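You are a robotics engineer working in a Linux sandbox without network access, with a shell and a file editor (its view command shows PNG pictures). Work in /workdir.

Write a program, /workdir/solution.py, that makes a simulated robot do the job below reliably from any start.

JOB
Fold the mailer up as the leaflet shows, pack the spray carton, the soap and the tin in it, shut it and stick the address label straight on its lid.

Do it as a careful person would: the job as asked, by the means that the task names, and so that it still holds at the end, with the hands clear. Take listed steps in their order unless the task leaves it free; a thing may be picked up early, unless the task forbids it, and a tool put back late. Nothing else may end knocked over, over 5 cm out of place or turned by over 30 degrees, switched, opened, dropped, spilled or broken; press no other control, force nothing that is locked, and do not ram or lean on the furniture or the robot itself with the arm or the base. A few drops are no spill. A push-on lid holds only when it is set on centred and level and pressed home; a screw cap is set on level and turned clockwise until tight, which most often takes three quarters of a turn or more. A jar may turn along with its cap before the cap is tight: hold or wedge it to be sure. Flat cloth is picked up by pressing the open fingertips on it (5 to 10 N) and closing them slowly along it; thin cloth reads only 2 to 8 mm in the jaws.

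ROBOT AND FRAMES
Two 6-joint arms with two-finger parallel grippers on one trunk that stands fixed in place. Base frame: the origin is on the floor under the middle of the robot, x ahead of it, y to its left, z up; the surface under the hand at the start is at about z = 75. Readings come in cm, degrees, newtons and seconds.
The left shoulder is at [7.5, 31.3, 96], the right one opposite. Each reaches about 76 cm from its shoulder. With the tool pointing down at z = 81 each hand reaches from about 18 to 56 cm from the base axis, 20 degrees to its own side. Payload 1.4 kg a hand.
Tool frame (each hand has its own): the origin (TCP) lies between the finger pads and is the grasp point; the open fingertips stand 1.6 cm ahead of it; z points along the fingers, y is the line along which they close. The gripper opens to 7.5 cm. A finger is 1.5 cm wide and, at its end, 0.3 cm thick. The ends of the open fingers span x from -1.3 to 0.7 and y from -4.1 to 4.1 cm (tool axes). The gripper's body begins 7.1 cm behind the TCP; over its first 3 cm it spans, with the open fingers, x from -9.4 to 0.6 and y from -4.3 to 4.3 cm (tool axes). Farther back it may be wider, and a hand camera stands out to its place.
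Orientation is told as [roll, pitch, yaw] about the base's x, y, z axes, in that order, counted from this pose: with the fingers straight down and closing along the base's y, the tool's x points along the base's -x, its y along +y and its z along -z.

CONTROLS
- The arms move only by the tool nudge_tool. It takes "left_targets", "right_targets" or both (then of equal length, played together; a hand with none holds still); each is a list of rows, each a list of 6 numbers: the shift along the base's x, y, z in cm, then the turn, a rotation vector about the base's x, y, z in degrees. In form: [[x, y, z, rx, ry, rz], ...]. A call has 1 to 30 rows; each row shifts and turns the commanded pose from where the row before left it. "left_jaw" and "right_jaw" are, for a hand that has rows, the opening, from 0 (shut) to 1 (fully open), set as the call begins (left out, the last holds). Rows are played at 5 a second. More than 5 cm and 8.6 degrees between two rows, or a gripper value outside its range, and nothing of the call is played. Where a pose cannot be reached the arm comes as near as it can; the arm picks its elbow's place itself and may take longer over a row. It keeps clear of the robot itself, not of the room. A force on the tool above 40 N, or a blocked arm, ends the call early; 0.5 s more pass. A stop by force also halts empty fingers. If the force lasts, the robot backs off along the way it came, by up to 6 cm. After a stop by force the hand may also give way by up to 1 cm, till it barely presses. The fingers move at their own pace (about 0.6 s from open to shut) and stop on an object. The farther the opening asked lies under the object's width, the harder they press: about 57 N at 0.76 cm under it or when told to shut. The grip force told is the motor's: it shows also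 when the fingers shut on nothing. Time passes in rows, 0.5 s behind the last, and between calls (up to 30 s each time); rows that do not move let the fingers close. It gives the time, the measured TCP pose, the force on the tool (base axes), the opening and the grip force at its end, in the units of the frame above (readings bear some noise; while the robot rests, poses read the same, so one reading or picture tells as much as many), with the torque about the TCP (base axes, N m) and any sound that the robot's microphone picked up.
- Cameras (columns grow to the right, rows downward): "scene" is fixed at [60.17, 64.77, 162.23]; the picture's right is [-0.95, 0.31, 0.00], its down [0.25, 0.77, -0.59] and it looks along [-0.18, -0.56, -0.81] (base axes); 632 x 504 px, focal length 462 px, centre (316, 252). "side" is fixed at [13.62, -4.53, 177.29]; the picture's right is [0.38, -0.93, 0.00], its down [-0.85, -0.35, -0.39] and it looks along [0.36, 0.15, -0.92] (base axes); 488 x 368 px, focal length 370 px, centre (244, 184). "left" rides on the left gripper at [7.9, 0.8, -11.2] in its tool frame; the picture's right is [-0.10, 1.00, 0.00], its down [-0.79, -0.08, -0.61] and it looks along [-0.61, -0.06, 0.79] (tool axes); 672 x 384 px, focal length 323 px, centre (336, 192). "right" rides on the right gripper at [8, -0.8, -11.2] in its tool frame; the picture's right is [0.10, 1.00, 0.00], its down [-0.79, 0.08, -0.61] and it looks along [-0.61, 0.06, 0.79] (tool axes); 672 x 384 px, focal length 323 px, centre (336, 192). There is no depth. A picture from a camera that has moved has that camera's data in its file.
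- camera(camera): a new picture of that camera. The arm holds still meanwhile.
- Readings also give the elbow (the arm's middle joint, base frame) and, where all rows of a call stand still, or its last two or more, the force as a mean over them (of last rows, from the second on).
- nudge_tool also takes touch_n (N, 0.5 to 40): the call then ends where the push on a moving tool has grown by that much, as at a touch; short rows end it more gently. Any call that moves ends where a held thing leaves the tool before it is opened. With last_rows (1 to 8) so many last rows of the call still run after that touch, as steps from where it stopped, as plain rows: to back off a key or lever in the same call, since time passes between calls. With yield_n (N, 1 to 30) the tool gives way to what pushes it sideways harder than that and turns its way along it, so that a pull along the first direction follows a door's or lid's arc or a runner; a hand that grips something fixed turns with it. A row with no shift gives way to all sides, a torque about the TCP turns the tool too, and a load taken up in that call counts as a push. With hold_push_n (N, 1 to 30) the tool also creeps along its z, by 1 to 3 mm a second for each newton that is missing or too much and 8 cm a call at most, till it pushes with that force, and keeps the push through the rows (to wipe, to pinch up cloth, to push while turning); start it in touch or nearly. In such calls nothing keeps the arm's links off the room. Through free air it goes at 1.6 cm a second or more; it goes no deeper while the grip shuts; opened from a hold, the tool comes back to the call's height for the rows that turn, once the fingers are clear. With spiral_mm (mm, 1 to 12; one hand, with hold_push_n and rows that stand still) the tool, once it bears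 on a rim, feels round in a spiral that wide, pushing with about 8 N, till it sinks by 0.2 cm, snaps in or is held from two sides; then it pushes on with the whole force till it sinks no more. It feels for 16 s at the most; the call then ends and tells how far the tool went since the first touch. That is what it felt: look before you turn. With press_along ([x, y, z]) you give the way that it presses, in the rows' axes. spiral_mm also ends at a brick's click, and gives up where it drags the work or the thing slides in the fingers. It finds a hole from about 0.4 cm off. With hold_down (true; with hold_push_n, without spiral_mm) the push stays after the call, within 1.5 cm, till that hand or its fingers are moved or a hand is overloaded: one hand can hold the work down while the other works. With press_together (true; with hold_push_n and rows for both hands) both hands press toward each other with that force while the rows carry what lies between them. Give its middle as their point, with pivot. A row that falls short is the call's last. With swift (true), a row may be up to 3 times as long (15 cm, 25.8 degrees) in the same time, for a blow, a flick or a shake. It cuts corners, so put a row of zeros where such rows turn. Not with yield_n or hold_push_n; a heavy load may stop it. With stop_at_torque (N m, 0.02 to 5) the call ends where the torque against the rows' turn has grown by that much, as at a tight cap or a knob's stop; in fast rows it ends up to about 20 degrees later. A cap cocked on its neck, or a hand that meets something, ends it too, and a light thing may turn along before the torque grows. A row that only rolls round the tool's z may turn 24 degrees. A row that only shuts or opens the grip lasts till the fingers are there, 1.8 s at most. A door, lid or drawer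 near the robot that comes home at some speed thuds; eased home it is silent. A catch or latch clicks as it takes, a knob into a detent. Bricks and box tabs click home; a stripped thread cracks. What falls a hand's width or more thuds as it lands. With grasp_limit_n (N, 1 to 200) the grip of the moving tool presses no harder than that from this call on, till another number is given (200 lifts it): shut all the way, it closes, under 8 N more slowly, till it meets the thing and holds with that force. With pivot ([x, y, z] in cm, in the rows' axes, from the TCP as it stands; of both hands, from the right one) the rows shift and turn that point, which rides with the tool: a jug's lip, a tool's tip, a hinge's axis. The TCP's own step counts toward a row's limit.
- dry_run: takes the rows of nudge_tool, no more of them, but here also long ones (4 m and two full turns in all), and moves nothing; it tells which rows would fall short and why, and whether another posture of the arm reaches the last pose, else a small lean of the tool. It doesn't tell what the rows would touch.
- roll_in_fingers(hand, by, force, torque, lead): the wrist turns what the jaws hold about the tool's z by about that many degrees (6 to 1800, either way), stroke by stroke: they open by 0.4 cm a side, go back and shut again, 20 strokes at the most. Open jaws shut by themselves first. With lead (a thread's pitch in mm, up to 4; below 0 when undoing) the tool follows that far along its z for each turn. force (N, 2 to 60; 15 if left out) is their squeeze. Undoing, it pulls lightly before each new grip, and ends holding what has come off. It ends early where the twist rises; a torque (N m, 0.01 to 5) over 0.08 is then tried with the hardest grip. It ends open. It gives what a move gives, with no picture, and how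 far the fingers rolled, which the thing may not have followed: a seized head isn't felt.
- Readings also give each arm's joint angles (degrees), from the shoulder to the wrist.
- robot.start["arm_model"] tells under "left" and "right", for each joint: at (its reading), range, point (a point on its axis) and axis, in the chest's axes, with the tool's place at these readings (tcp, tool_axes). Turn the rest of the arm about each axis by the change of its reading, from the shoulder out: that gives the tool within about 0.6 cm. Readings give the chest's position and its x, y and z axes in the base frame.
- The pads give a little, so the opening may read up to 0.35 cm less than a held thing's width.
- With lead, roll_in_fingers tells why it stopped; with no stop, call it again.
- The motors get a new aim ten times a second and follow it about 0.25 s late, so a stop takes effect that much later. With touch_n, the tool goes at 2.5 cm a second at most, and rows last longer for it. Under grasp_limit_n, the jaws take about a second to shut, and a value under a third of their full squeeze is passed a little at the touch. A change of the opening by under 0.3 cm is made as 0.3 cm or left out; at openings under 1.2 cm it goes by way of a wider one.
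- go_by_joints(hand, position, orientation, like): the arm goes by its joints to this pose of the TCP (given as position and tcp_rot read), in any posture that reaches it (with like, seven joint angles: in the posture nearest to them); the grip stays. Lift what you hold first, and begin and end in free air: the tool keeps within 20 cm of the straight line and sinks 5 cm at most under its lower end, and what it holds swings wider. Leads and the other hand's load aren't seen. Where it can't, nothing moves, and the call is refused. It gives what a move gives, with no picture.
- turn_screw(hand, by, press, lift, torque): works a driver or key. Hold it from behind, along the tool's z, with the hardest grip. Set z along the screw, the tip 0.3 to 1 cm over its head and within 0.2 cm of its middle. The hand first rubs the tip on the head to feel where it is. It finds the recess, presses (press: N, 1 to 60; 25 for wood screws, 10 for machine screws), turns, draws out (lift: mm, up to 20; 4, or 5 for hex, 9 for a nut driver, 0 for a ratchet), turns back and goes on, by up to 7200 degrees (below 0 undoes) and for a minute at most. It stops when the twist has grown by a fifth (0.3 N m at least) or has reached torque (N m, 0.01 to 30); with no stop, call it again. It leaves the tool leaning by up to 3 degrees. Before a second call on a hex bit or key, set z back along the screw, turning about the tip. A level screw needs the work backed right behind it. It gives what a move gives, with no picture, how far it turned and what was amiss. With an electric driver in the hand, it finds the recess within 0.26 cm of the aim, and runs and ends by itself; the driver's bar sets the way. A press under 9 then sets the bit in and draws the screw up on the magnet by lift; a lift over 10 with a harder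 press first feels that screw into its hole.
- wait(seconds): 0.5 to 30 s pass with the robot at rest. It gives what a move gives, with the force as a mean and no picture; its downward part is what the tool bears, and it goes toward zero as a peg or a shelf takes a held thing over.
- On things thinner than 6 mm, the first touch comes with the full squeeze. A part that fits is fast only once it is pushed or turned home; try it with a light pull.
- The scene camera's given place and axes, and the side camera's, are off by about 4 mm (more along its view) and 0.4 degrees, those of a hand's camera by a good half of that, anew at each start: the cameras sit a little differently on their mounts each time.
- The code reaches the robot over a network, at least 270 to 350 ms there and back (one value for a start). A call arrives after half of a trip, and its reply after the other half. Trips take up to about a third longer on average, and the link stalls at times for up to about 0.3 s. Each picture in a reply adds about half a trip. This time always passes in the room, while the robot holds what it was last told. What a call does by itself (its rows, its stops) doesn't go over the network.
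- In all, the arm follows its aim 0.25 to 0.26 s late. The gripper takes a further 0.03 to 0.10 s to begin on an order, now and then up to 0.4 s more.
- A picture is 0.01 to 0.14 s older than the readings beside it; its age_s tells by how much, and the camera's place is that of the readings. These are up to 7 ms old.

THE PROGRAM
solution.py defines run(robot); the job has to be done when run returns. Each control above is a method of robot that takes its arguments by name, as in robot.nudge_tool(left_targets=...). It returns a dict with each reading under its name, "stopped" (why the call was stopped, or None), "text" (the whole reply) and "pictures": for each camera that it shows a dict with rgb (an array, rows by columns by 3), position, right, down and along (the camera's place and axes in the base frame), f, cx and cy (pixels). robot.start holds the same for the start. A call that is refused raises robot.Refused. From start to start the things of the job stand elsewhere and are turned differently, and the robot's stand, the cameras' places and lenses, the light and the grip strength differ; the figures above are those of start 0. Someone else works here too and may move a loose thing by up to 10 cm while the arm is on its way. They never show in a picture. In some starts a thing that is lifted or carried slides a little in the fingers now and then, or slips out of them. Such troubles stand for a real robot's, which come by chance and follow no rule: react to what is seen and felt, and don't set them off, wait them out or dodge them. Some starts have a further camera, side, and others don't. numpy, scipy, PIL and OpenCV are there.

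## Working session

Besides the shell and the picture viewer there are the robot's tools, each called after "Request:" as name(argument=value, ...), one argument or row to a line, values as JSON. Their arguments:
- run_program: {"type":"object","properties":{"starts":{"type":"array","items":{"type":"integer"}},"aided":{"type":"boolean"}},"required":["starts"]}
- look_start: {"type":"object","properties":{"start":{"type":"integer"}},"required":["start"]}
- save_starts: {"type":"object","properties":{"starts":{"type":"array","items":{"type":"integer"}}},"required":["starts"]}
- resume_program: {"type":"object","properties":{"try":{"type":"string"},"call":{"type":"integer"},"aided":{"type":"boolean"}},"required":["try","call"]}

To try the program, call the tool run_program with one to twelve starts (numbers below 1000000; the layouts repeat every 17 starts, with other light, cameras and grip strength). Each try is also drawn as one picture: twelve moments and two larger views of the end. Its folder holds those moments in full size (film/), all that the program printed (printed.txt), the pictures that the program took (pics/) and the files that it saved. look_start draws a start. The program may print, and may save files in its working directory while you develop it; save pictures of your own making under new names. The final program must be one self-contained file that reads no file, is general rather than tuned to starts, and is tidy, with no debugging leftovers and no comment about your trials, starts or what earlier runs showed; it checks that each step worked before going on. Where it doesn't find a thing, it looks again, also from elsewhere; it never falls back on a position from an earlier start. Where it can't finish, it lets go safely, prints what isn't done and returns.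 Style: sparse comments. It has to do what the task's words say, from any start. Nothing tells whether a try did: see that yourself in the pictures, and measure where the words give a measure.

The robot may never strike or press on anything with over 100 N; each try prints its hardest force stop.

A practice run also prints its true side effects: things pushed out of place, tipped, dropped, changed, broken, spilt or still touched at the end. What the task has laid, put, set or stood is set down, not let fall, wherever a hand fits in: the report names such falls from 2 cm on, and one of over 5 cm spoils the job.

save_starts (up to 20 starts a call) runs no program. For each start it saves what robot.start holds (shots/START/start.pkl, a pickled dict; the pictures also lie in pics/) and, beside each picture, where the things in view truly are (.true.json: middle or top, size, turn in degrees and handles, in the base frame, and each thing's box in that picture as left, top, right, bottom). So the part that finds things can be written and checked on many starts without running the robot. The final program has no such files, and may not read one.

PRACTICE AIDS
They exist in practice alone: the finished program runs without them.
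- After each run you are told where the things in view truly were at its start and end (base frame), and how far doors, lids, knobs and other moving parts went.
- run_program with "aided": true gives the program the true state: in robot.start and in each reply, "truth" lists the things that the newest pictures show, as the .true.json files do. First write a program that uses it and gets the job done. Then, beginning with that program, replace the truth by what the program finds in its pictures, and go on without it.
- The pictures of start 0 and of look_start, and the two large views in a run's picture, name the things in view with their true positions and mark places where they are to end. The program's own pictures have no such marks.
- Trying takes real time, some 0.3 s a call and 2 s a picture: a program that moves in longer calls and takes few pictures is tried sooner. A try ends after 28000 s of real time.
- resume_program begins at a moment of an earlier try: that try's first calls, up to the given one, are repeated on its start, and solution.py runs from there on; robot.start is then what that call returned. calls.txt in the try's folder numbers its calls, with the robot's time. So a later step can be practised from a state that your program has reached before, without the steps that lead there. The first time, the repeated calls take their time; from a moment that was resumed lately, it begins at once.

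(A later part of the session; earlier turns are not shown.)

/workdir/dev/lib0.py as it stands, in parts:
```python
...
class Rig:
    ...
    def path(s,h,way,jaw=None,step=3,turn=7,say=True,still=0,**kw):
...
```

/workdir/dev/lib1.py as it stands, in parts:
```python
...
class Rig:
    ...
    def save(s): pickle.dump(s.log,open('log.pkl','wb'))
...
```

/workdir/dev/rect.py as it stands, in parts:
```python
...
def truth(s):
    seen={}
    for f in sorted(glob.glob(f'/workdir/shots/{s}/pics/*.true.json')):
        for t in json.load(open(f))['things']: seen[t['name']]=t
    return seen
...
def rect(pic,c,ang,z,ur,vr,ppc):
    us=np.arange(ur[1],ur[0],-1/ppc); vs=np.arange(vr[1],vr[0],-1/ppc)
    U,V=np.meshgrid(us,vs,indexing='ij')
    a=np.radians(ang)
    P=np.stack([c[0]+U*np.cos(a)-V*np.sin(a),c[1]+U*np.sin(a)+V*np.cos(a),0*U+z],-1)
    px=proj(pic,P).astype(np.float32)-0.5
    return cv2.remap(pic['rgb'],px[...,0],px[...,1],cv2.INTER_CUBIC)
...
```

Request:
run_program(
  starts=[3],
  aided=true,
)

```text
start 3: the program ran to its end; ended at 160 s after 59 calls; force stops 9, the hardest at 47 N; side effects: none; picture: runs/020_start3/film.png
truly, at the start (base frame, cm): mailer middle [40.2, 9.3, 75.1], turned -89.0 degrees; spray carton middle [42.0, 47.9, 75.9], turned -149.0 degrees; mailer inside top [40.6, 9.3, 75.3], turned -89.0 degrees; soap middle [31.4, -19.2, 75.8], turned 57.0 degrees; tin middle [29.3, 31.5, 75.8], turned 24.0 degrees; address label middle [54.8, -23.6, 82.5], turned -67.0 degrees; mailer left front ear middle [30.9, 21.1, 75.1], turned to -0.0 degrees (shut 90.0, open 0.0); mailer right front ear middle [31.5, -2.9, 75.1], turned to -0.0 degrees (shut 90.0, open 0.0); mailer left outer wall middle [39.9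, 22.6, 75.1], turned to -0.0 degrees (shut 90.0, open 0.0); mailer left wall top middle [39.8, 26.3, 75.1], turned to 0.0 degrees (shut 90.0, open 0.0); mailer left inner wall middle [39.7, 30.1, 75.1], turned to 0.0 degrees (shut 90.0, open 0.0); mailer front wall middle [31.1, 9.1, 75.1], turned to 0.0 degrees (shut 90.0, open 0.0); mailer right wall top middle [40.6, -7.8, 75.1], turned to 0.0 degrees (shut 90.0, open 0.0); mailer right outer wall middle [40.5, -4.0, 75.1], turned to -0.0 degrees (shut 90.0, open 0.0); mailer right inner wall middle [40.6, -11.5, 75.1], turned to 0.0 degrees (shut 90.0, open 0.0); mailer left back ear middle [48.9, 21.5, 75.1], turned to 0.0 degrees (shut 90.0, open 0.0)
truly, at the end (base frame, cm): mailer middle [40.7, 24.1, 75.2], turned -84.0 degrees; spray carton middle [42.0, 50.6, 75.9], turned -174.0 degrees; mailer inside top [41.1, 24.1, 75.3], turned -84.0 degrees; soap middle [31.4, -19.2, 75.8], turned 57.0 degrees; tin middle [28.2, 39.9, 75.8], turned 2.0 degrees; address label middle [54.8, -23.6, 82.5], turned -67.0 degrees; mailer right wall top middle [42.5, 7.1, 75.2], turned to 1.2 degrees (shut 90.0, open 0.0); mailer right outer wall middle [42.1, 10.9, 75.2], turned to -0.0 degrees (shut 90.0, open 0.0); mailer right inner wall middle [43.0, 3.4, 75.2], turned to -0.0 degrees (shut 90.0, open 0.0); mailer right front ear middle [33.1, 11.2, 75.4], turned to 5.8 degrees (shut 90.0, open 0.0); mailer right back ear middle [50.9, 13.1, 75.2], turned to 0.7 degrees (shut 90.0, open 0.0); mailer front wall middle [31.6, 23.1, 75.2], turned to 0.4 degrees (shut 90.0, open 0.0); mailer back wall middle [49.7, 25.1, 75.2], turned to -0.0 degrees (shut 90.0, open 0.0); mailer right lid wing middle [59.8, 14.9, 75.2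], turned to 0.8 degrees (shut 90.0, open 0.0); mailer left front ear middle [30.4, 35.0, 75.2], turned to -0.0 degrees (shut 90.0, open 0.0); mailer left outer wall middle [39.2, 37.3, 75.2], turned to 0.0 degrees (shut 90.0, open 0.0)
truly, parts that move: mailer left front ear turns from 90 (shut) to 0 (open) degrees: -0 at the start, -0 to -0 on the way, -0 at the end; mailer right front ear turns from 90 (shut) to 0 (open) degrees: -0 at the start, -0.2 to 24 on the way, 5.8 at the end; mailer left outer wall turns from 90 (shut) to 0 (open) degrees: -0 at the start, -0 to 0.1 on the way, 0 at the end; mailer left wall top turns from 90 (shut) to 0 (open) degrees: 0 at the start, 0 to 0 on the way, 0 at the end; mailer left inner wall turns from 90 (shut) to 0 (open) degrees: 0 at the start, -0.1 to 0 on the way, -0.1 at the end; mailer front wall turns from 90 (shut) to 0 (open) degrees: 0 at the start, -0.1 to 0.4 on the way, 0.4 at the end; mailer right wall top turns from 90 (shut) to 0 (open) degrees: 0 at the start, -0.7 to 1.7 on the way, 1.2 at the end; mailer right outer wall turns from 90 (shut) to 0 (open) degrees: -0 at the start, -0.2 to 0.3 on the way, -0 at the end
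5.03]
UNREACHABLE right [32.25  6.26 91.6 ] 0.6 [ 57.22  54.58  39.24  85.    90.   -33.78]
UNREACHABLE right [34.79  6.31 76.94] 1.3 [ 51.    86.29  11.42  85.    78.57 -40.95]
UNREACHABLE right [35.01  6.31 76.9 ] 0.8 [ 50.43  87.95   8.67  85.    77.42 -41.75]
UNREACHABLE right [35.23  6.31 76.85] 1.3 [ 49.87  88.15   8.67  85.    76.3  -42.56]
UNREACHABLE right [35.45  6.32 76.8 ] 2.0 [ 49.33  88.29   8.67  85.    75.2  -43.35]
UNREACHABLE right [35.5   6.32 76.78] 2.5 [ 48.86  88.46   8.67  85.    73.87 -44.15]
UNREACHABLE right [35.55  6.32 76.76] 3.1 [ 48.4   88.65   8.67  85.    72.57 -44.96]
UNREACHABLE right [35.6   6.32 76.74] 3.5 [ 47.96  88.85   8.67  85.    71.3  -45.79]
UNREACHABLE right [35.65  6.32 76.71] 4.0 [ 47.52  89.07   8.67  85.    70.06 -46.64]
UNREACHABLE right [35.7   6.32 76.69] 4.4 [ 47.1   89.29   8.67  85.    68.85 -47.51]
UNREACHABLE right [35.74  6.32 76.66] 4.8 [ 46.76  89.48   8.67  85.    67.86 -48.24]
UNREACHABLE right [35.78  6.32 76.64] 5.2 [ 46.43  89.68   8.67  85.    66.88 -48.99]
UNREACHABLE right [35.82  6.32 76.61] 5.5 [ 46.11  89.88   8.67  85.    65.93 -49.75]
UNREACHABLE right [35.86  6.32 76.58] 5.9 [ 45.79  90.09   8.67  85.    65.   -50.53]
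UNREACHABLE right [35.89  6.32 76.56] 6.3 [ 45.49  90.29   8.67  85.    64.09 -51.31]
UNREACHABLE right [35.93  6.33 76.53] 6.6 [ 45.19  90.5    8.67  85.    63.2  -52.11]
UNREACHABLE right [35.93  6.33 76.53] 6.6 [ 45.19  90.5    8.67  85.    63.2  -52.11]
UNREACHABLE right [35.93  6.33 76.53] 6.6 [ 45.19  90.5    8.67  85.    63.2  -52.11]
UNREACHABLE right [35.93  6.33 76.53] 6.6 [ 45.19  90.5    8.67  85.    63.2  -52.11]
UNREACHABLE right [35.93  6.33 76.53] 6.6 [ 45.19  90.5    8.67  85.    63.2  -52.11]
UNREACHABLE right [35.93  6.33 76.53] 6.6 [ 45.19  90.5    8.67  85.    63.2  -52.11]
UNREACHABLE right [35.93  6.33 76.53] 6.6 [ 45.19  90.5    8.67  85.    63.2  -52.11]
UNREACHABLE right [35.93  6.33 76.53] 6.6 [ 45.19  90.5    8.67  85.    63.2  -52.11]
UNREACHABLE right [35.93  6.33 76.53] 6.6 [ 45.19  90.5    8.67  85.    63.2  -52.11]
UNREACHABLE right [36.89  6.34 77.67] 7.1 [ 44.52  89.14   8.67  85.    63.52 -52.66]
UNREACHABLE right [37.86  6.36 78.82] 7.5 [ 43.87  87.81   8.67  85.    63.83 -53.19]
UNREACHABLE right [37.86  6.36 80.49] 8.1 [ 43.86  85.92   8.67  85.    63.81 -53.17]
UNREACHABLE right [37.86  6.36 82.16] 8.6 [ 43.85  84.02   8.67  85.    63.78 -53.14]
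UNREACHABLE right [37.86  6.36 83.82] 9.2 [ 43.84  82.11   8.67  85.    63.75 -53.1 ]
```

```bash
cd /workdir; head -c 7000 $(ls -dt runs/*|head -1)/o.txt; python3 dev/mont.py last 3 0.6
```

```text
   pic6 left  @[40.2, 9.3, 75.1] -89 0
#6 12s l aim [ -8.5  -12.03   0.17] err [-0.17  0.06  0.11] F [ 2.25 -2.74 21.8 ] gap 6.0 | 
#7 20s l aim [ -8.5  -12.03   0.17] err [-0.13  0.38  0.07] F [ 1.57 -1.63 21.2 ] gap 4.96 | 
#8 22s l aim [ -8.5  -11.45   0.52] err [ 0.01 -0.12 -0.01] F [ 1.52 -4.43 11.6 ] gap 4.93 | rfea=9
#9 23s l aim [ -8.5  -11.41   0.73] err [-0.05 -0.1  -0.08] F [ 0.73 -4.21 11.7 ] gap 4.93 | rfea=14
#10 25s l aim [ -8.5  -11.3    1.14] err [-0.02 -0.11 -0.26] F [ 1.42 -4.33  9.8 ] gap 4.93 | rfea=24
#11 28s l aim [ -8.5  -11.11   1.53] err [-0.09  1.42 -1.54] F [ 0.85 -2.92  6.4 ] gap 0.75 | rfea=6
#12 30s l aim [-8.5  -9.27  0.54] err [-0.07  0.14 -1.02] F [ 0.11 -5.1   9.  ] gap 0.0 | rfea=6
   pic14 left rfea=6 @[40.3, 9.4, 75.2] -89 0
#14 34s l aim [-8.5  -8.98  0.3 ] err [ 0.22 -2.08  2.08] F [-0.49 -5.29  6.1 ] gap 7.42 | rfea=6
#15 35s l aim [-8.5  -7.05  7.6 ] err [-0.2   0.11  0.61] F [-0.6   0.21 -2.  ] gap 7.51 | rfea=6
   !! 17 None ["left hand out of reach, approached as far as the arm can: row 1 (row 1: the arm can't take that pose from this posture; short by 0.6 cm and 2.0 degrees)"]
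   pic19 left rfea=6 @[40.5, 11.0, 75.2] -92 0
#19 44s l aim [ -0.   -20.61   0.14] err [-2.97  2.77  0.34] F [-0.05  2.6  26.3 ] gap 7.48 | rfea=6
#20 52s l aim [ -0.   -20.61   0.14] err [-3.23  2.98  0.09] F [ 0.43  1.79 25.9 ] gap 6.5 | rfea=6
#21 56s l aim [ -0.   -20.1    0.58] err [-2.93  3.71 -0.2 ] F [-1.75  2.63 16.6 ] gap 2.49 | rfea=6
   !! 22 stopped in row 3 (left hand): the arm was blocked (hand on something outside); the commanded pose is now the measured one ['stopped in row 3 (left hand): the arm was blocked (hand on something outside); the commanded pose is now the measured one']
#22 58s l aim [-11.27  -8.34 -18.28] err [-0. -0. -0.] F [-8.96  8.36  0.6 ] gap 0.0 | rfea=6 riwa=1
   !! 23 stopped in row 5 (left hand): the force on the tool passed its limit at 47 N (the readings are from after the stop); the commanded pose is now the measured one ['stopped in row 5 (left hand): the force on the tool passed its limit at 47 N (the readings are from after the stop); the commanded pose is now the measured one']
#23 60s l aim [-11.11  -9.8  -16.87] err [ 0.  0. -0.] F [ 3.58 -1.36  0.2 ] gap 0.0 | rfea=6
   !! 24 stopped in row 6 (left hand): the force on the tool passed its limit at 45 N (the readings are from after the stop); the commanded pose is now the measured one ['stopped in row 6 (left hand): the force on the tool passed its limit at 45 N (the readings are from after the stop); the commanded pose is now the measured one']
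#24 62s l aim [-10.51 -12.33 -13.94] err [ 0.  0. -0.] F [-4.24  3.27 -1.2 ] gap 0.0 | rfea=6
   !! 25 stopped in row 5 (left hand): the force on the tool passed its limit at 45 N (the readings are from after the stop); the commanded pose is now the measured one ['stopped in row 5 (left hand): the force on the tool passed its limit at 45 N (the readings are from after the stop); the commanded pose is now the measured one']
#25 64s l aim [-10.06 -12.86 -12.98] err [ 0. -0.  0.] F [ 0.08 -1.2   1.  ] gap 0.0 | rfea=6
   pic27 left rfea=6 @[39.9, 10.4, 75.1] -93 0
   !! 27 stopped in row 5 (left hand): the force on the tool passed its limit at 42 N (the readings are from after the stop); the commanded pose is now the measured one ['stopped in row 5 (left hand): the force on the tool passed its limit at 42 N (the readings are from after the stop); the commanded pose is now the measured one']
#27 67s l aim [ -9.72 -14.44 -10.75] err [ 0. -0.  0.] F [-5.24  3.49  2.1 ] gap 7.48 | rfea=6
#28 68s l aim [ -7.75 -12.95  -4.05] err [ 6.09 -5.53 10.05] F [ 5.69 -6.2  23.5 ] gap 7.28 | rfea=6
   !! 30 None ["left hand out of reach, approached as far as the arm can: row 1 (row 1: the arm can't take that pose from this posture; short by 1.6 cm and 2.0 degrees)"]
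   pic32 left rfea=6 @[41.0, 13.6, 75.2] -90 0
#32 78s l aim [  8.5  -12.03   0.17] err [-4.01  3.1   0.07] F [-4.57  1.98 21.6 ] gap 6.15 | rfea=6
#33 85s l aim [  8.5  -12.03   0.17] err [-3.99  3.25  0.06] F [-3.37  1.86 22.6 ] gap 5.42 | rfea=6
#34 87s l aim [  8.5  -11.68   0.54] err [-3.88  3.45 -0.17] F [-7.17  7.33 12.7 ] gap 3.83 | rfea=6
#35 89s l aim [  8.5  -10.87   0.63] err [-3.83  3.59 -0.33] F [ 0.56  3.19 17.  ] gap 0.32 | rfea=6
   !! 36 stopped in row 6 (left hand): the force on the tool passed its limit at 46 N (the readings are from after the stop); the commanded pose is now the measured one ['stopped in row 6 (left hand): the force on the tool passed its limit at 46 N (the readings are from after the stop); the commanded pose is now the measured one']
#36 91s l aim [ -5.21  -2.86 -17.1 ] err [-0.  0. -0.] F [-6.04  3.21  0.1 ] gap 0.0 | rfea=6
   !! 37 stopped in row 5 (left hand): the force on the tool passed its limit at 46 N (the readings are from after the stop); the commanded pose is now the measured one ['stopped in row 5 (left hand): the force on the tool passed its limit at 46 N (the readings are from after the stop); the commanded pose is now the measured one']
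#37 93s l aim [ -4.19  -5.13 -14.5 ] err [ 0.  0. -0.] F [-2.17  1.64  2.1 ] gap 0.0 | rfea=6
   !! 38 stopped in row 5 (left hand): the force on the tool passed its limit at 44 N (the readings are from after the stop); the commanded pose is now the measured one ['stopped in row 5 (left hand): the force on the tool passed its limit at 44 N (the readings are from after the stop); the commanded pose is now the measured one']
#38 95s l aim [ -3.17  -5.66 -12.99] err [ 0. -0.  0.] F [-4.76  2.48  0.6 ] gap 0.0 | rfea=6
   !! 39 stopped in row 4 (left hand): the force on the tool passed its limit at 44 N (the readings are from after the stop); the commanded pose is now the measured one ['stopped in row 4 (left hand): the force on the tool passed its limit at 44 N (the readings are from after the stop); the commanded pose is now the measured one']
#39 97s l aim [ -2.04  -6.32 -11.08] err [ 0. -0.  0.] F [-6.16  2.21  2.7 ] gap 0.0 | rfea=6
   pic41 left rbea=1 rfea=6 rlwi=1 @[40.8, 12.5, 75.2] -89 0
   !! 41 stopped in row 5 (left hand): the force on the tool passed its limit at 40 N (the readings are from after the stop); the commanded pose is now the measured one ['stopped in row 5 (left hand): the force on the tool passed its limit at 40 N (the readings are from after the stop); the commanded pose is now the measured one']
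#41 100s l aim [-0.11 -7.98 -6.87] err [-0.  0. -0.] F [2.51 0.36 2.  ] gap 7.48 | rfea=6
#42 102s l aim [ 1.19 -5.47 -0.85] err [ 3.89 -2.69  8.77] F [-1.27 -3.88 18.4 ] gap 7.19 | rfea=6
   pic48 right rbea=1 rfea=6 @[37.0, 20.1, 75.2] -86 0
#48 116s r aim [-9.1  -3.    0.14] err [-0.49 -0.29  0.03] F [ 0.28 -1.11 19.9 ] gap 7.48 | 
#49 123s r aim [-9.1  -3.    0.14] err [-0.68 -0.37 -0.01] F [ 1.54  2.27 20.3 ] gap 4.55 | 
#50 125s r aim [-7.62 -3.    0.5 ] err [-0.99 -0.56 -0.19] F [ 3.47  4.04 13.8 ] gap 2.15 | rfea=3
#51 127s r aim [-6.41 -3.    0.49] err [-1./workdir/runs/020_start3 9
```

```bash
cd /workdir; sed -n 14,26p runs/020_start3/calls.txt | cut -c1-420; head -c 1200 runs/020_start3/printed.txt; python3 - <<'EOF'
import pickle,numpy as np
d=pickle.load(open('shots/3/start.pkl','rb'))
for h in('left','right'):
    m=d['arm_model'][h]; print(h,m['range'],m['at'])
L=pickle.load(open('runs/020_start3/log.pkl','rb'))
for e in L[:4]: print(e['r']['left_position'],e['r']['left_tcp_rot'],e['r']['left_joint angles'])
EOF
```

```text
14 33.5 s nudge_tool
15 35.3 s nudge_tool
16 37.9 s nudge_tool
17 39.0 s nudge_tool
18 39.4 s camera
19 44.3 s nudge_tool
20 51.8 s nudge_tool
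21 56.1 s nudge_tool
22 58.0 s nudge_tool
23 60.0 s nudge_tool
24 62.2 s nudge_tool
25 64.1 s nudge_tool
26 64.5 s camera
UNREACHABLE left [39.57 -9.55 82.04] 1.2 [45.52 82.28  7.04 85.   88.06 46.61]
UNREACHABLE left [ 40.66 -11.37  81.73] 3.4 [47.06 83.04  7.04 85.   91.64 48.26]
UNREACHABLE left [ 40.66 -11.37  79.83] 3.6 [47.07 85.03  7.04 85.   91.64 48.25]
UNREACHABLE left [ 40.66 -11.37  77.93] 3.9 [47.07 87.01  7.04 85.   91.65 48.25]
UNREACHABLE left [ 39.78 -10.22  80.48] 0.9 [46.92 82.49  9.39 83.79 91.65 48.11]
UNREACHABLE left [ 39.89 -10.36  80.02] 1.5 [46.94 83.56  8.43 84.41 91.66 48.12]
UNREACHABLE left [ 40.   -10.51  79.55] 1.9 [46.96 84.15  8.43 84.42 91.66 48.13]
UNREACHABLE left [ 40.11 -10.65  79.08] 2.3 [46.98 84.73  8.43 84.4  91.66 48.15]
UNREACHABLE left [ 40.22 -10.79  78.61] 2.7 [47.   85.31  8.43 84.38 91.65 48.18]
UNREACHABLE left [ 40.33 -10.94  78.14] 3.0 [47.02 85.88  8.43 84.37 91.65 48.2 ]
UNREACHABLE left [ 40.44 -11.08  77.67] 3.4 [47.03 86.45  8.43 84.36 91.65 48.22]
UNREACHABLE left [ 40.55 -11.23  77.2 ] 3.8 [47.05 87.01  8.43 84.36 91.65 48.24]
UNREACHABLE left [ 40.66 -11.37  76.73] 4.1 [47.07 87.56  8.43 84.37 91.65 48.26]
UNREACHABLE left [ 40.66 -11.37  76.73] 4.1 [47.07 87.56  8.43 84.37 91.65 48.26]
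UNREACHABLE left [ 40.66 -11.37  76.73] 4.1 [47.07 87.5left [[-148.0, 173.0], [-88.0, 118.0], [0.0, 0.0], [2.0, 175.0], [-88.0, 88.0], [2.0, 178.0], [-118.0, 118.0]] [14.49, 10.92, 0.0, 96.13, 73.55, 89.58, 14.31]
right [[-148.0, 173.0], [-88.0, 118.0], [0.0, 0.0], [2.0, 175.0], [-88.0, 88.0], [2.0, 178.0], [-118.0, 118.0]] [43.89, 16.25, 0.0, 88.95, 74.39, 90.32, 43.61]
[31.97, -3.09, 77.89] [2.8, 0.1, 1.0] [48.0, 52.0, 0.0, 76.0, 54.2, 91.7, 49.0]
[31.85, 1.03, 75.77] [-38.7, -1.0, 0.9] [31.8, 38.3, 0.0, 122.4, -4.8, 58.7, 39.2]
[39.56, -9.93, 81.42] [-3.0, -4.9, 1.4] [46.9, 77.8, 0.0, 16.5, 80.2, 91.7, 48.1]
[36.51, -6.55, 76.99] [-23.2, 38.4, 5.8] [33.9, 87.9, 0.0, 24.0, 82.8, 48.1, 42.3]
```

View /tmp/m.png

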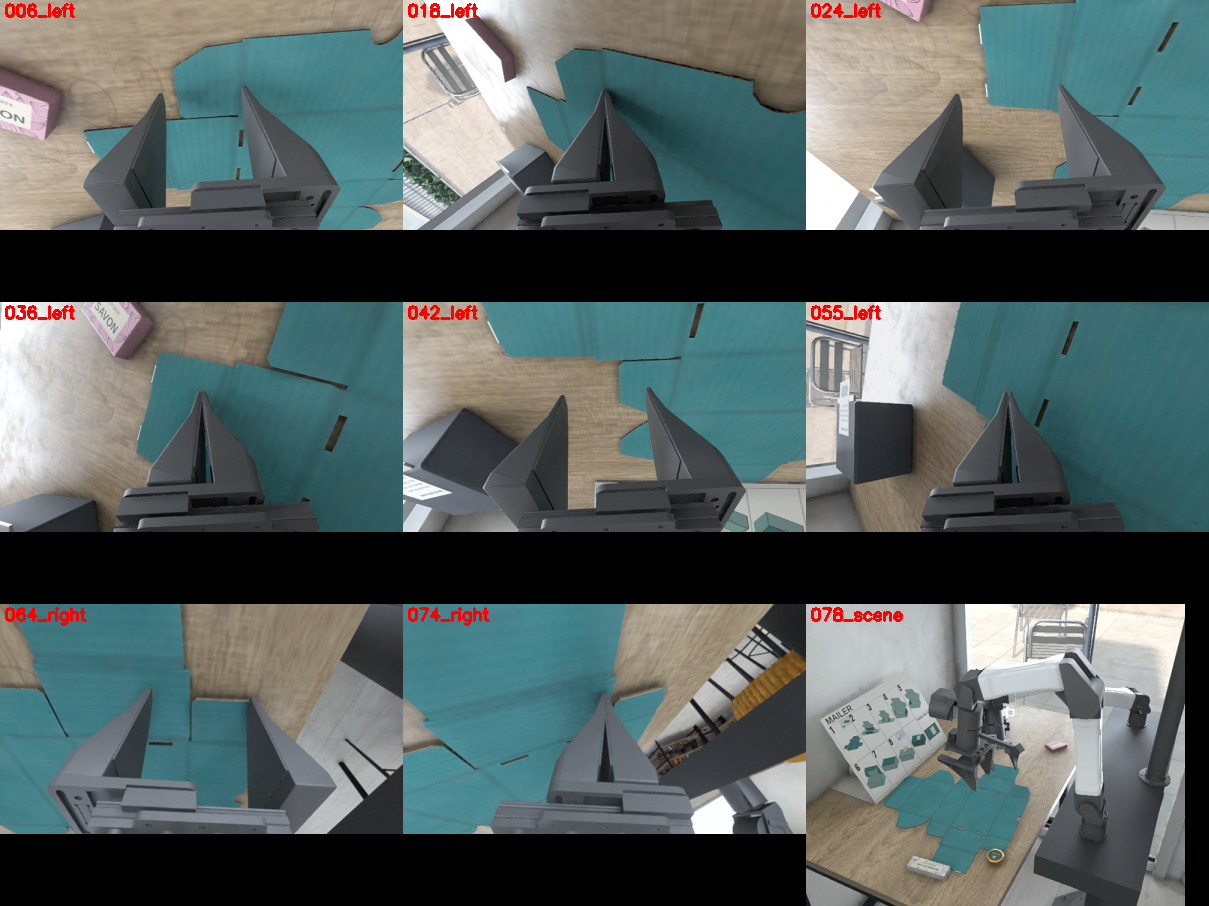

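```bash
cd /workdir; python3 - <<'EOF'
import sys; sys.path.insert(0,'dev')
from rect import *
np.set_printoptions(precision=2,suppress=True,linewidth=170)
for s in range(17):
    T=truth(s); m=T['mailer']; a=np.radians(m['yaw']+90); R=np.array([[np.cos(a),np.sin(a)],[-np.sin(a),np.cos(a)]])
    f=lambda p:np.round(R@(np.array(p[:2])-m['centre'][:2])).astype(int).tolist()
    d=pickle.load(open(f'shots/{s}/start.pkl','rb'))
    print(s,m['centre'][:2],round(m['yaw']+90),'robot',f([0,0]),*[f"{n[:4]} {f(T[n]['centre'])} {round(T[n]['yaw']-m['yaw'])}" for n in('spray carton','tin','soap','address label') if n in T],list(d['pictures'])[3:], d['chest position'])
d=pickle.load(open('shots/3/start.pkl','rb')); m=d['arm_model']['right']
for k in m: print(k,np.array(m[k]))
EOF
```

```text
0 [40.9, 7.9] 7 robot [-42, -3] spra [13, 32] 141 tin [14, 21] 150 soap [-5, -30] -21 addr [16, -38] 26 ['side'] [0.01, -0.0, 95.99]
1 [45.6, -1.1] 25 robot [-41, 20] spra [11, 31] 102 tin [30, 21] 117 soap [-19, -26] 30 addr [-11, -41] 6 ['side'] [0.0, 0.02, 96.01]
2 [38.0, 6.1] -11 robot [-36, -13] spra [-4, 33] 230 tin [19, 24] 47 soap [9, -26] -11 addr [25, -30] 28 ['side'] [0.0, -0.01, 95.99]
3 [40.2, 9.3] 1 robot [-40, -9] spra [2, 39] -60 tin [-11, 22] 113 soap [-9, -28] 146 addr [14, -33] 22 ['side'] [-0.01, -0.0, 95.99]
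4 [32.6, 6.7] -3 robot [-32, -8] spra [14, 40] 166 tin [31, 17] 128 soap [5, -34] -31 addr [17, -28] -29 ['side'] [0.0, 0.0, 96.0]
5 [28.8, 15.5] -24 robot [-20, -26] spra [-4, 32] 47 tin [12, 22] 192 soap [13, -33] 28 addr [24, -36] 18 ['side'] [0.0, 0.01, 96.0]
6 [27.8, 7.2] 2 robot [-28, -6] spra [26, 21] 150 tin [23, 33] 258 soap [3, -36] 89 addr [15, -34] 16 ['side'] [-0.01, 0.0, 95.99]
7 [36.8, 10.4] 5 robot [-38, -7] spra [12, 31] 13 tin [24, 17] 204 soap [-4, -31] 2 addr [5, -38] 10 ['side'] [-0.03, 0.01, 95.98]
8 [35.7, 1.1] -4 robot [-36, -4] spra [21, 27] 250 tin [5, 30] 245 soap [6, -33] 182 addr [20, -27] 2 ['side'] [0.01, 0.01, 96.01]
9 [29.5, 8.0] 10 robot [-30, -3] spra [34, 24] 164 tin [15, 25] 0 soap [16, -23] 79 addr [4, -34] -42 ['side'] [-0.0, 0.01, 95.98]
10 [29.0, 2.5] -22 robot [-26, -13] spra [12, 36] 279 tin [-13, 26] 174 soap [5, -32] 185 addr [19, -26] 41 ['side'] [-0.01, 0.0, 96.01]
11 [29.4, 13.2] -23 robot [-22, -24] spra [5, 34] -25 tin [12, 21] -37 soap [8, -34] -58 addr [25, -38] 23 ['side'] [-0.01, -0.01, 96.0]
12 [28.2, 0.6] 15 robot [-27, 7] spra [15, 22] 52 tin [18, 38] 136 soap [17, -21] 194 addr [-1, -32] -27 ['side'] [-0.03, -0.01, 96.0]
13 [43.5, -3.3] -6 robot [-44, -1] spra [-3, 33] -41 tin [16, 26] 243 soap [26, -19] 102 addr [21, -32] 10 ['side'] [0.01, -0.01, 95.99]
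14 [37.9, 2.0] -22 robot [-34, -16] spra [-1, 35] 192 tin [11, 32] 52 soap [14, -31] 175 addr [28, -25] 38 ['side'] [0.0, -0.01, 96.0]
15 [40.2, -4.7] -35 robot [-36, -19] spra [-29, 34] 141 tin [3, 33] -55 soap [14, -23] 29 addr [35, -10] 29 ['side'] [-0.01, 0.01, 95.99]
16 [36.9, 9.1] -1 robot [-37, -10] spra [-8, 40] 217 tin [9, 29] 254 soap [9, -28] 19 addr [20, -24] -15 ['side'] [0.0, -0.0, 96.0]
at [43.89 16.25  0.   88.95 74.39 90.32 43.61]
range [[-148.  173.]
 [ -88.  118.]
 [   0.    0.]
 [   2.  175.]
 [ -88.   88.]
 [   2.  178.]
 [-118.  118.]]
point [[  6.   -30.    -4.09]
 [  7.44 -28.61   0.  ]
 [  7.44 -28.61   0.  ]
 [ 12.77 -23.49  25.34]
 [ 30.94  -6.01  24.71]
 [ 33.82  -3.23  17.34]
 [ 31.01  -5.97  13.78]]
axis [[ 0.    0.    1.  ]
 [-0.69  0.72  0.  ]
 [ 0.    0.    0.  ]
 [-0.69  0.72  0.  ]
 [-0.69  0.72  0.  ]
 [-0.72 -0.69 -0.01]
 [ 0.01  0.   -1.  ]]
slides [False False False False False False False]
tcp [26.73 -5.98  0.64]
tool_axes [[-1.   -0.   -0.01]
 [-0.    1.    0.  ]
 [ 0.01  0.   -1.  ]]
```

```bash
cd /workdir; python3 - <<'EOF'
import sys; sys.path.insert(0,'dev')
from rect import *
ims=[]
for s in range(17):
    d=pickle.load(open(f'shots/{s}/start.pkl','rb'))
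    acc=[]
    for c in ('scene','side'):
        if c in d['pictures']: acc.append(rect(d['pictures'][c],(0,0),0,75.,(5,85),(-60,60),2.7))
    im=acc[0].copy()
    for x,y in((6,30),(6,-30)):
        cv2.circle(im,(int((60-y)*2.7),int((85-x)*2.7)),int(49*2.7),(255,0,0),1)
    cv2.drawMarker(im,(int(60*2.7),int((85-38)*2.7)),(255,255,0),0,10,2)
    cv2.putText(im,str(s),(4,18),0,.7,(255,255,0),2); ims.append(im)
ims+=[ims[0]*0]*3
Image.fromarray(np.vstack([np.hstack(ims[i:i+4]) for i in range(0,20,4)])).save('/tmp/m.png')
EOF
```

```text
(no output)
```

View /tmp/m.png

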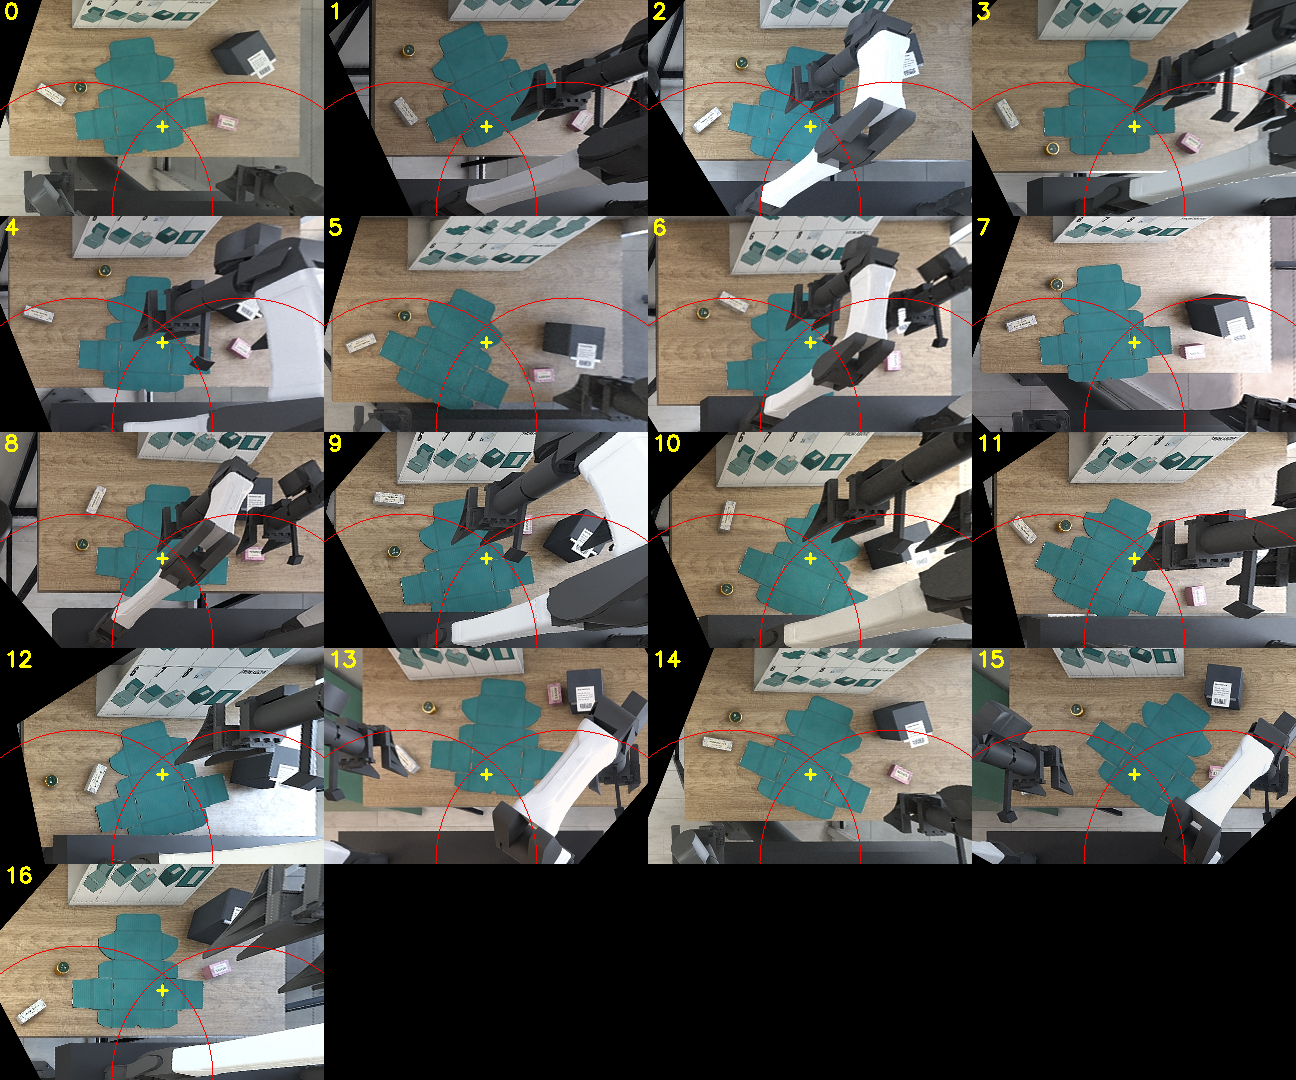

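```bash
cd /workdir; cat > dev/lib2.py <<'EOF'
import numpy as np, pickle, cv2, re, copy
from scipy.spatial.transform import Rotation as Rot
np.set_printoptions(precision=2,suppress=True,linewidth=160)
R0=np.diag([-1.,1,-1]); IDX=[0,1,3,4,5,6]; TIP=np.array([.1,0,1.6]); TABLE=75.; KP=np.array([75,80,80,13,10.5,10])
X,Y,Z=np.eye(3); O=np.zeros(3)
class Unreachable(Exception): pass
def A(*a): return np.array(a,float)
def unit(v): v=np.asarray(v,float); return v/np.linalg.norm(v)
def rot_of(rpy): return Rot.from_euler('xyz',rpy,degrees=True).as_matrix()@R0
def spin(a,deg):
    t=np.radians(deg); K=np.array([[0,-a[2],a[1]],[a[2],0,-a[0]],[-a[1],a[0],0]])
    return np.eye(3)+np.sin(t)*K+(1-np.cos(t))*K@K
def rz(a): return spin(Z,a)
def rotvec(R): return Rot.from_matrix(R).as_rotvec(degrees=True)
def rotmat(v): return Rot.from_rotvec(v,degrees=True).as_matrix()
def tool(yaw,du=0,dv=0): return rotmat([dv,-du,0])@rz(yaw)@R0
def sd(a): return np.sin(np.radians(a))
def cd(a): return np.cos(np.radians(a))
class Arm:
    def __init__(s,st,h,model,chest):
        m=model[h]; s.h=h
        s.at=np.array(m['at'])[IDX]; s.rng=np.array(m['range'])[IDX]
        s.pt=np.array(m['point'])[IDX]+chest; s.ax=np.array(m['axis'])[IDX]; s.ax/=np.linalg.norm(s.ax,axis=1)[:,None]
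        s.R=Rot.from_matrix(np.array(m['tool_axes']).T).as_matrix(); s.tip=np.array(m['tcp'])+chest+s.R@TIP
        s.off=np.zeros(6); s.sync(st)
    def read(s,r):
        R=rot_of(r[s.h+'_tcp_rot']); return np.array(r[s.h+'_position'],float)+R@TIP,R
    def joints(s,r): return s.ik(*s.read(r),np.array(r[s.h+'_joint angles'])[IDX],-3)[0]
    def sync(s,r):
        s.cmd=s.read(r); s.q=s.joints(r); s.des=s.fk(s.q+s.off)[:2]; s.lag=np.zeros(6); s.slip=O; s.F=O
    def fk(s,q):
        R=np.eye(3);t=O;P=[];W=[]
        for i in range(6):
            P.append(R@s.pt[i]+t);W.append(R@s.ax[i])
            Q=spin(s.ax[i],q[i]-s.at[i])
            t=R@(s.pt[i]-Q@s.pt[i])+t;R=R@Q
        return R@s.tip+t,R@s.R,np.array(P),np.array(W)
    def ik(s,p,R,q,margin=2):
        q=np.array(q,float)
        for _ in range(30):
            p0,Ra,P,W=s.fk(q)
            e=np.r_[p-p0,15*np.radians(rotvec(R@Ra.T))]
            if np.linalg.norm(e)<.005:break
            J=np.vstack([np.cross(W,p0-P).T,15*W.T])
            d=np.degrees(np.linalg.solve(J.T@J+.3*np.eye(6),J.T@e))
            q=np.clip(q+d*min(1,20/np.abs(d).max()),s.rng[:,0]+margin,s.rng[:,1]-margin)
        return q,np.linalg.norm(e)
    def plan(s,way,step,turn):
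        out=[]; (p0,Ra),F0=s.des,s.F
        for p,R,F in way:
            rv=rotvec(R@Ra.T); n=int(max(np.linalg.norm(p-p0)/step,np.linalg.norm(rv)/turn,np.linalg.norm(F-F0)/3)-1e-6)+1
            out+=[(p0+(p-p0)*k/n,rotmat(rv*k/n)@Ra,F0+(F-F0)*k/n) for k in range(1,n+1)]
            p0,Ra,F0=p,R,F
        return out
    def row(s,p,R,F):
        q,e=s.ik(p,R,s.q+s.off); q=q-s.off
        if e>.15: raise Unreachable(f'{s.h} {p} z{R[:,2]} q{q}')
        _,_,P,W=s.fk(q); band=A(.36,.45+.016*np.linalg.norm((P[3]-P[1])[:2]),.38,.5,.42,.42)
        s.lag=np.clip(s.lag+10*(q-s.q),-band,band); s.q,s.des,s.F=q,(p,R),F
        p,R=s.fk(q+s.lag+np.degrees(np.cross(W,(p-P)/100)@F/KP))[:2]; p=p+s.slip
        c,C=s.cmd[0]-s.cmd[1]@TIP,s.cmd[1]
        d=np.r_[p-R@TIP-c,rotvec(R@C.T)]; d/=max(1,np.linalg.norm(d[:3])/4.9,np.linalg.norm(d[3:])/8.5)
        C=rotmat(d[3:])@C; s.cmd=(c+d[:3]+C@TIP,C)
        return [float(x) for x in d]
    def true(s,r): return s.fk(s.joints(r)+s.off)[:2]
def short(n): return ''.join(w[0] for w in n.split()[1:-1])+n.split()[-1][:2]
class Rig:
    def __init__(s,robot):
        s.robot=robot; s.last=robot.start; s.log=[]; s.f=open('o.txt','w'); s.T={}; s.shown={}
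        model=robot.start.get('arm_model') or pickle.load(open('/workdir/shots/0/start.pkl','rb'))['arm_model']
        s.arm={h:Arm(robot.start,h,model,A(0,0,96)) for h in('left','right')}; s.c=O; s.B=np.eye(3); s.n=0; s.take(robot.start)
    def take(s,r):
        for t in r.get('truth') or []: s.T[short(t['name']) if 'now' in t else t['name']]=t
    def angs(s):
        new={k:round(t['now']) for k,t in s.T.items() if 'now' in t}
        if 'mailer' in s.T: m=s.T['mailer']; new['@']=(*m['centre'],round(m['yaw']+90),m['tilt'])
        out=' '.join(f'{k}={v}' for k,v in sorted(new.items()) if v!=s.shown.get(k,0)); s.shown=new
        return out
    def say(s,*a): print(*a,file=s.f); s.f.flush()
    def frame(s,c,ang): s.c=A(c[0],c[1],TABLE); s.B=rz(ang)
    def reframe(s): m=s.T['mailer']; s.frame(m['centre'],m['yaw']+90)
    def tip(s,h): return s.B.T@(s.arm[h].true(s.last)[0]-s.c)
    def aim(s,h): p,R=s.arm[h].des; return s.B.T@(p-s.c),s.B.T@R
    def gap(s,h): return s.last[h+'_finger_gap']
    def play(s,ways,jaw=None,step=2.5,turn=6,still=0,say=True,free=False,**kw):
        plans={}
        for h,way in ways.items():
            W=[];R=s.aim(h)[1]
            for w in way:
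                F=O
                if np.ndim(w[0]): w,R,F=w[0],(R if w[1] is None else w[1]),(w[2] if len(w)>2 else O)
                W.append((s.c+s.B@np.array(w,float),s.B@R,s.B@np.array(F,float)))
            plans[h]=s.arm[h].plan(W,step,turn)
        n=max(map(len,plans.values()))+still; arms={h:copy.copy(s.arm[h]) for h in plans}
        rows={h:[arms[h].row(*P[min(j,len(P)-1)]) for j in range(n)] for h,P in plans.items()}
        s.arm.update(arms); s.ok=True
        for i in range(0,n,30):
            k={h+'_targets':rows[h][i:i+30] for h in plans}
            if jaw is not None: k.update({h+'_jaw':(jaw[h] if isinstance(jaw,dict) else jaw)/7.5 for h in plans if not isinstance(jaw,dict) or h in jaw})
            r=s.last=s.robot.nudge_tool(**k,**kw); s.n+=1; s.take(r)
            extra=[l[:150] for l in r['text'].split('\n') if not re.match(r't:|left_|right_|chest|truth|stops so far|.*joints allow',l)]
            if extra: s.say('   !!',s.n,extra)
            if r['stopped'] or 'out of reach' in r['text']:
                for h in plans: s.arm[h].sync(r)
                s.ok=False; break
        for h in plans:
            a=s.arm[h]; e=s.aim(h)[0]-s.tip(h)
            if say: s.say(f"#{s.n}",h[0],np.round(s.aim(h)[0],1),'e',np.round(-e,1),'F',np.round(s.B.T@r[h+'_wrist_force']).astype(int),'g',r[h+'_finger_gap'],'|',s.angs())
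            if free and np.linalg.norm(e)<1.5: a.slip=a.slip+.5*(s.B@e)
        return r
    def go(s,h,*way,**kw): return s.play({h:way},**kw)
    def by(s,h,d,**kw): return s.go(h,s.aim(h)[0]+d,**kw)
    def look(s,c):
        r=s.robot.camera(camera=c); p=r['pictures'][c]; s.n+=1; s.take(r)
        s.log.append(dict(cam=c,pic=p,truth=r.get('truth'),r={k:v for k,v in s.last.items() if k!='pictures'}))
        s.say(f'   pic {c}',s.angs())
        return p
    def save(s): pickle.dump(s.log,open('log.pkl','wb'))
class Fake:
    class Refused(Exception): pass
    def __init__(s,n):
        import json,glob
        s.start=pickle.load(open(f'/workdir/shots/{n}/start.pkl','rb'))
        s.start['truth']=[t for f in glob.glob(f'/workdir/shots/{n}/pics/*.true.json') for t in json.load(open(f))['things']]
        s.r=dict(s.start); s.arm={h:Arm(s.start,h,s.start['arm_model'],A(0,0,96)) for h in('left','right')}; s.r['text']='t:'; s.r['stopped']=None
    def nudge_tool(s,**k):
        r=s.r=dict(s.r)
        for h,a in s.arm.items():
            p,R=np.array(r[h+'_position']),rot_of(r[h+'_tcp_rot']); q=np.array(r[h+'_joint angles'])[IDX]
            for d in k.get(h+'_targets',[]): p=p+d[:3]; R=rotmat(d[3:])@R; q=a.ik(p+R@TIP,R,q,0)[0]
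            r[h+'_position']=p; r[h+'_tcp_rot']=Rot.from_matrix(R@R0).as_euler('xyz',degrees=True); r[h+'_joint angles']=np.insert(q,2,0)
            if h+'_jaw' in k: r[h+'_finger_gap']=7.5*k[h+'_jaw']
        return r
    def camera(s,camera): return s.r
    def wait(s,seconds): return s.r
EOF
cat > dev/dry.py <<'EOF'
import sys,os,importlib.util; sys.path.insert(0,'/workdir/dev')
from lib2 import *
os.makedirs('/tmp/dry',exist_ok=True); os.chdir('/tmp/dry')
sp=importlib.util.spec_from_file_location('sol','/workdir/solution.py'); m=importlib.util.module_from_spec(sp); sp.loader.exec_module(m)
for n in sys.argv[1:]:
    try: m.run(Fake(int(n))); print(n,'dry ok')
    except Unreachable as e:
        import traceback; print(n,'UNREACHABLE',e,[f.lineno for f in traceback.extract_tb(e.__traceback__) if 'lib' not in f.filename][1:])
EOF
cat > dev/e14.py <<'EOF'
import sys; sys.path.insert(0,'/workdir/dev')
from lib2 import *
def crease(g,h,hinge,d,L,yaw,top,inset=.5,F=8,D=18):
    hinge=np.r_[hinge,0.]; d=np.r_[d,0.]; ax=np.cross(d,Z)
    gap=min(7.5,L+inset+.5); inner=hinge+d*(L+.35-gap if gap==7.5 else -inset)+.3*Z
    def pose(a,gp,f=0,up=0): return (inner+spin(ax,a)@d*gp/2+up*Z,spin(ax,a)@tool(yaw),(0,0,-f))
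    a0=-3.5
    g.go(h,pose(a0,gap,up=7),jaw=gap,free=True,say=False,grasp_limit_n=F)
    g.go(h,pose(a0,gap,up=1.2),free=True,say=False); g.look(h)
    g.go(h,pose(a0,gap),pose(a0,gap,D),step=.5)
    g.go(h,pose(a0,gap,D),jaw=0,still=3); gp=max(g.gap(h),L)
    g.go(h,*[pose(a,gp,D*.8) for a in np.arange(2,top+1,6)],turn=7)
    g.go(h,pose(top,gp+1,2),jaw=min(7.5,gp+1),still=1,grasp_limit_n=200)
    p=g.aim(h)[0]-g.aim(h)[1][:,2]*2
    g.go(h,p,p+5*Z)
def bend(g,h,hinge,d,L,yaw,a0,a1,depth=2.2,D=3):
    hinge=np.r_[hinge,.15]; d=np.r_[d,0.]; ax=np.cross(d,Z)
    def pose(a,r,f=0): return (hinge+spin(ax,a)@d*r,spin(ax,a-90)@tool(yaw),(0,0,-f))
    g.go(h,pose(a0,L+2.5),jaw=2.6,free=True,say=False)
    g.go(h,pose(a0,L-depth),step=1.5,free=True,say=False)
    g.go(h,pose(a0,L-depth),jaw=0,still=2,say=False)
    g.go(h,*[pose(a,L-depth,D) for a in np.linspace(a0,a1,int(abs(a1-a0)/6)+2)[1:]],turn=7)
    g.go(h,pose(a1,L-depth),jaw=4,still=1,say=False)
    g.go(h,pose(a1,L+2.5))
def run(robot):
    g=Rig(robot); g.reframe()
    g.go('right',((-8,-40,16),tool(0)),say=False)
    for _ in range(3):
        crease(g,'left',(-8.5,9.48),(0,1),5.1,0,50)
        if g.T['lfea']['now']>20: break
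        g.reframe()
    for a in(70,90,110,130,145,80,50):
        g.reframe(); bend(g,'left',(-9,9.48),(0,1),5.1,0,max(25,g.T['lfea']['now']),a)
    g.look('left')
    g.last=robot.wait(seconds=20); g.take(g.last); g.say(g.angs())
    g.save()
EOF
cp dev/e14.py solution.py; python3 dev/dry.py 3
```

```text
3 UNREACHABLE left [31.11 14.32 78.16] z[-0.01  0.82 -0.57] q[ 45.63  66.81  66.76  86.   124.24  61.54] [33, 24]
```

```bash
cd /workdir; sed -i 's/(70,90,110,130,145,80,50)/(70,90,110,130,80,50)/' dev/e14.py; cp dev/e14.py solution.py; python3 dev/dry.py 3
```

```text
3 dry ok
```

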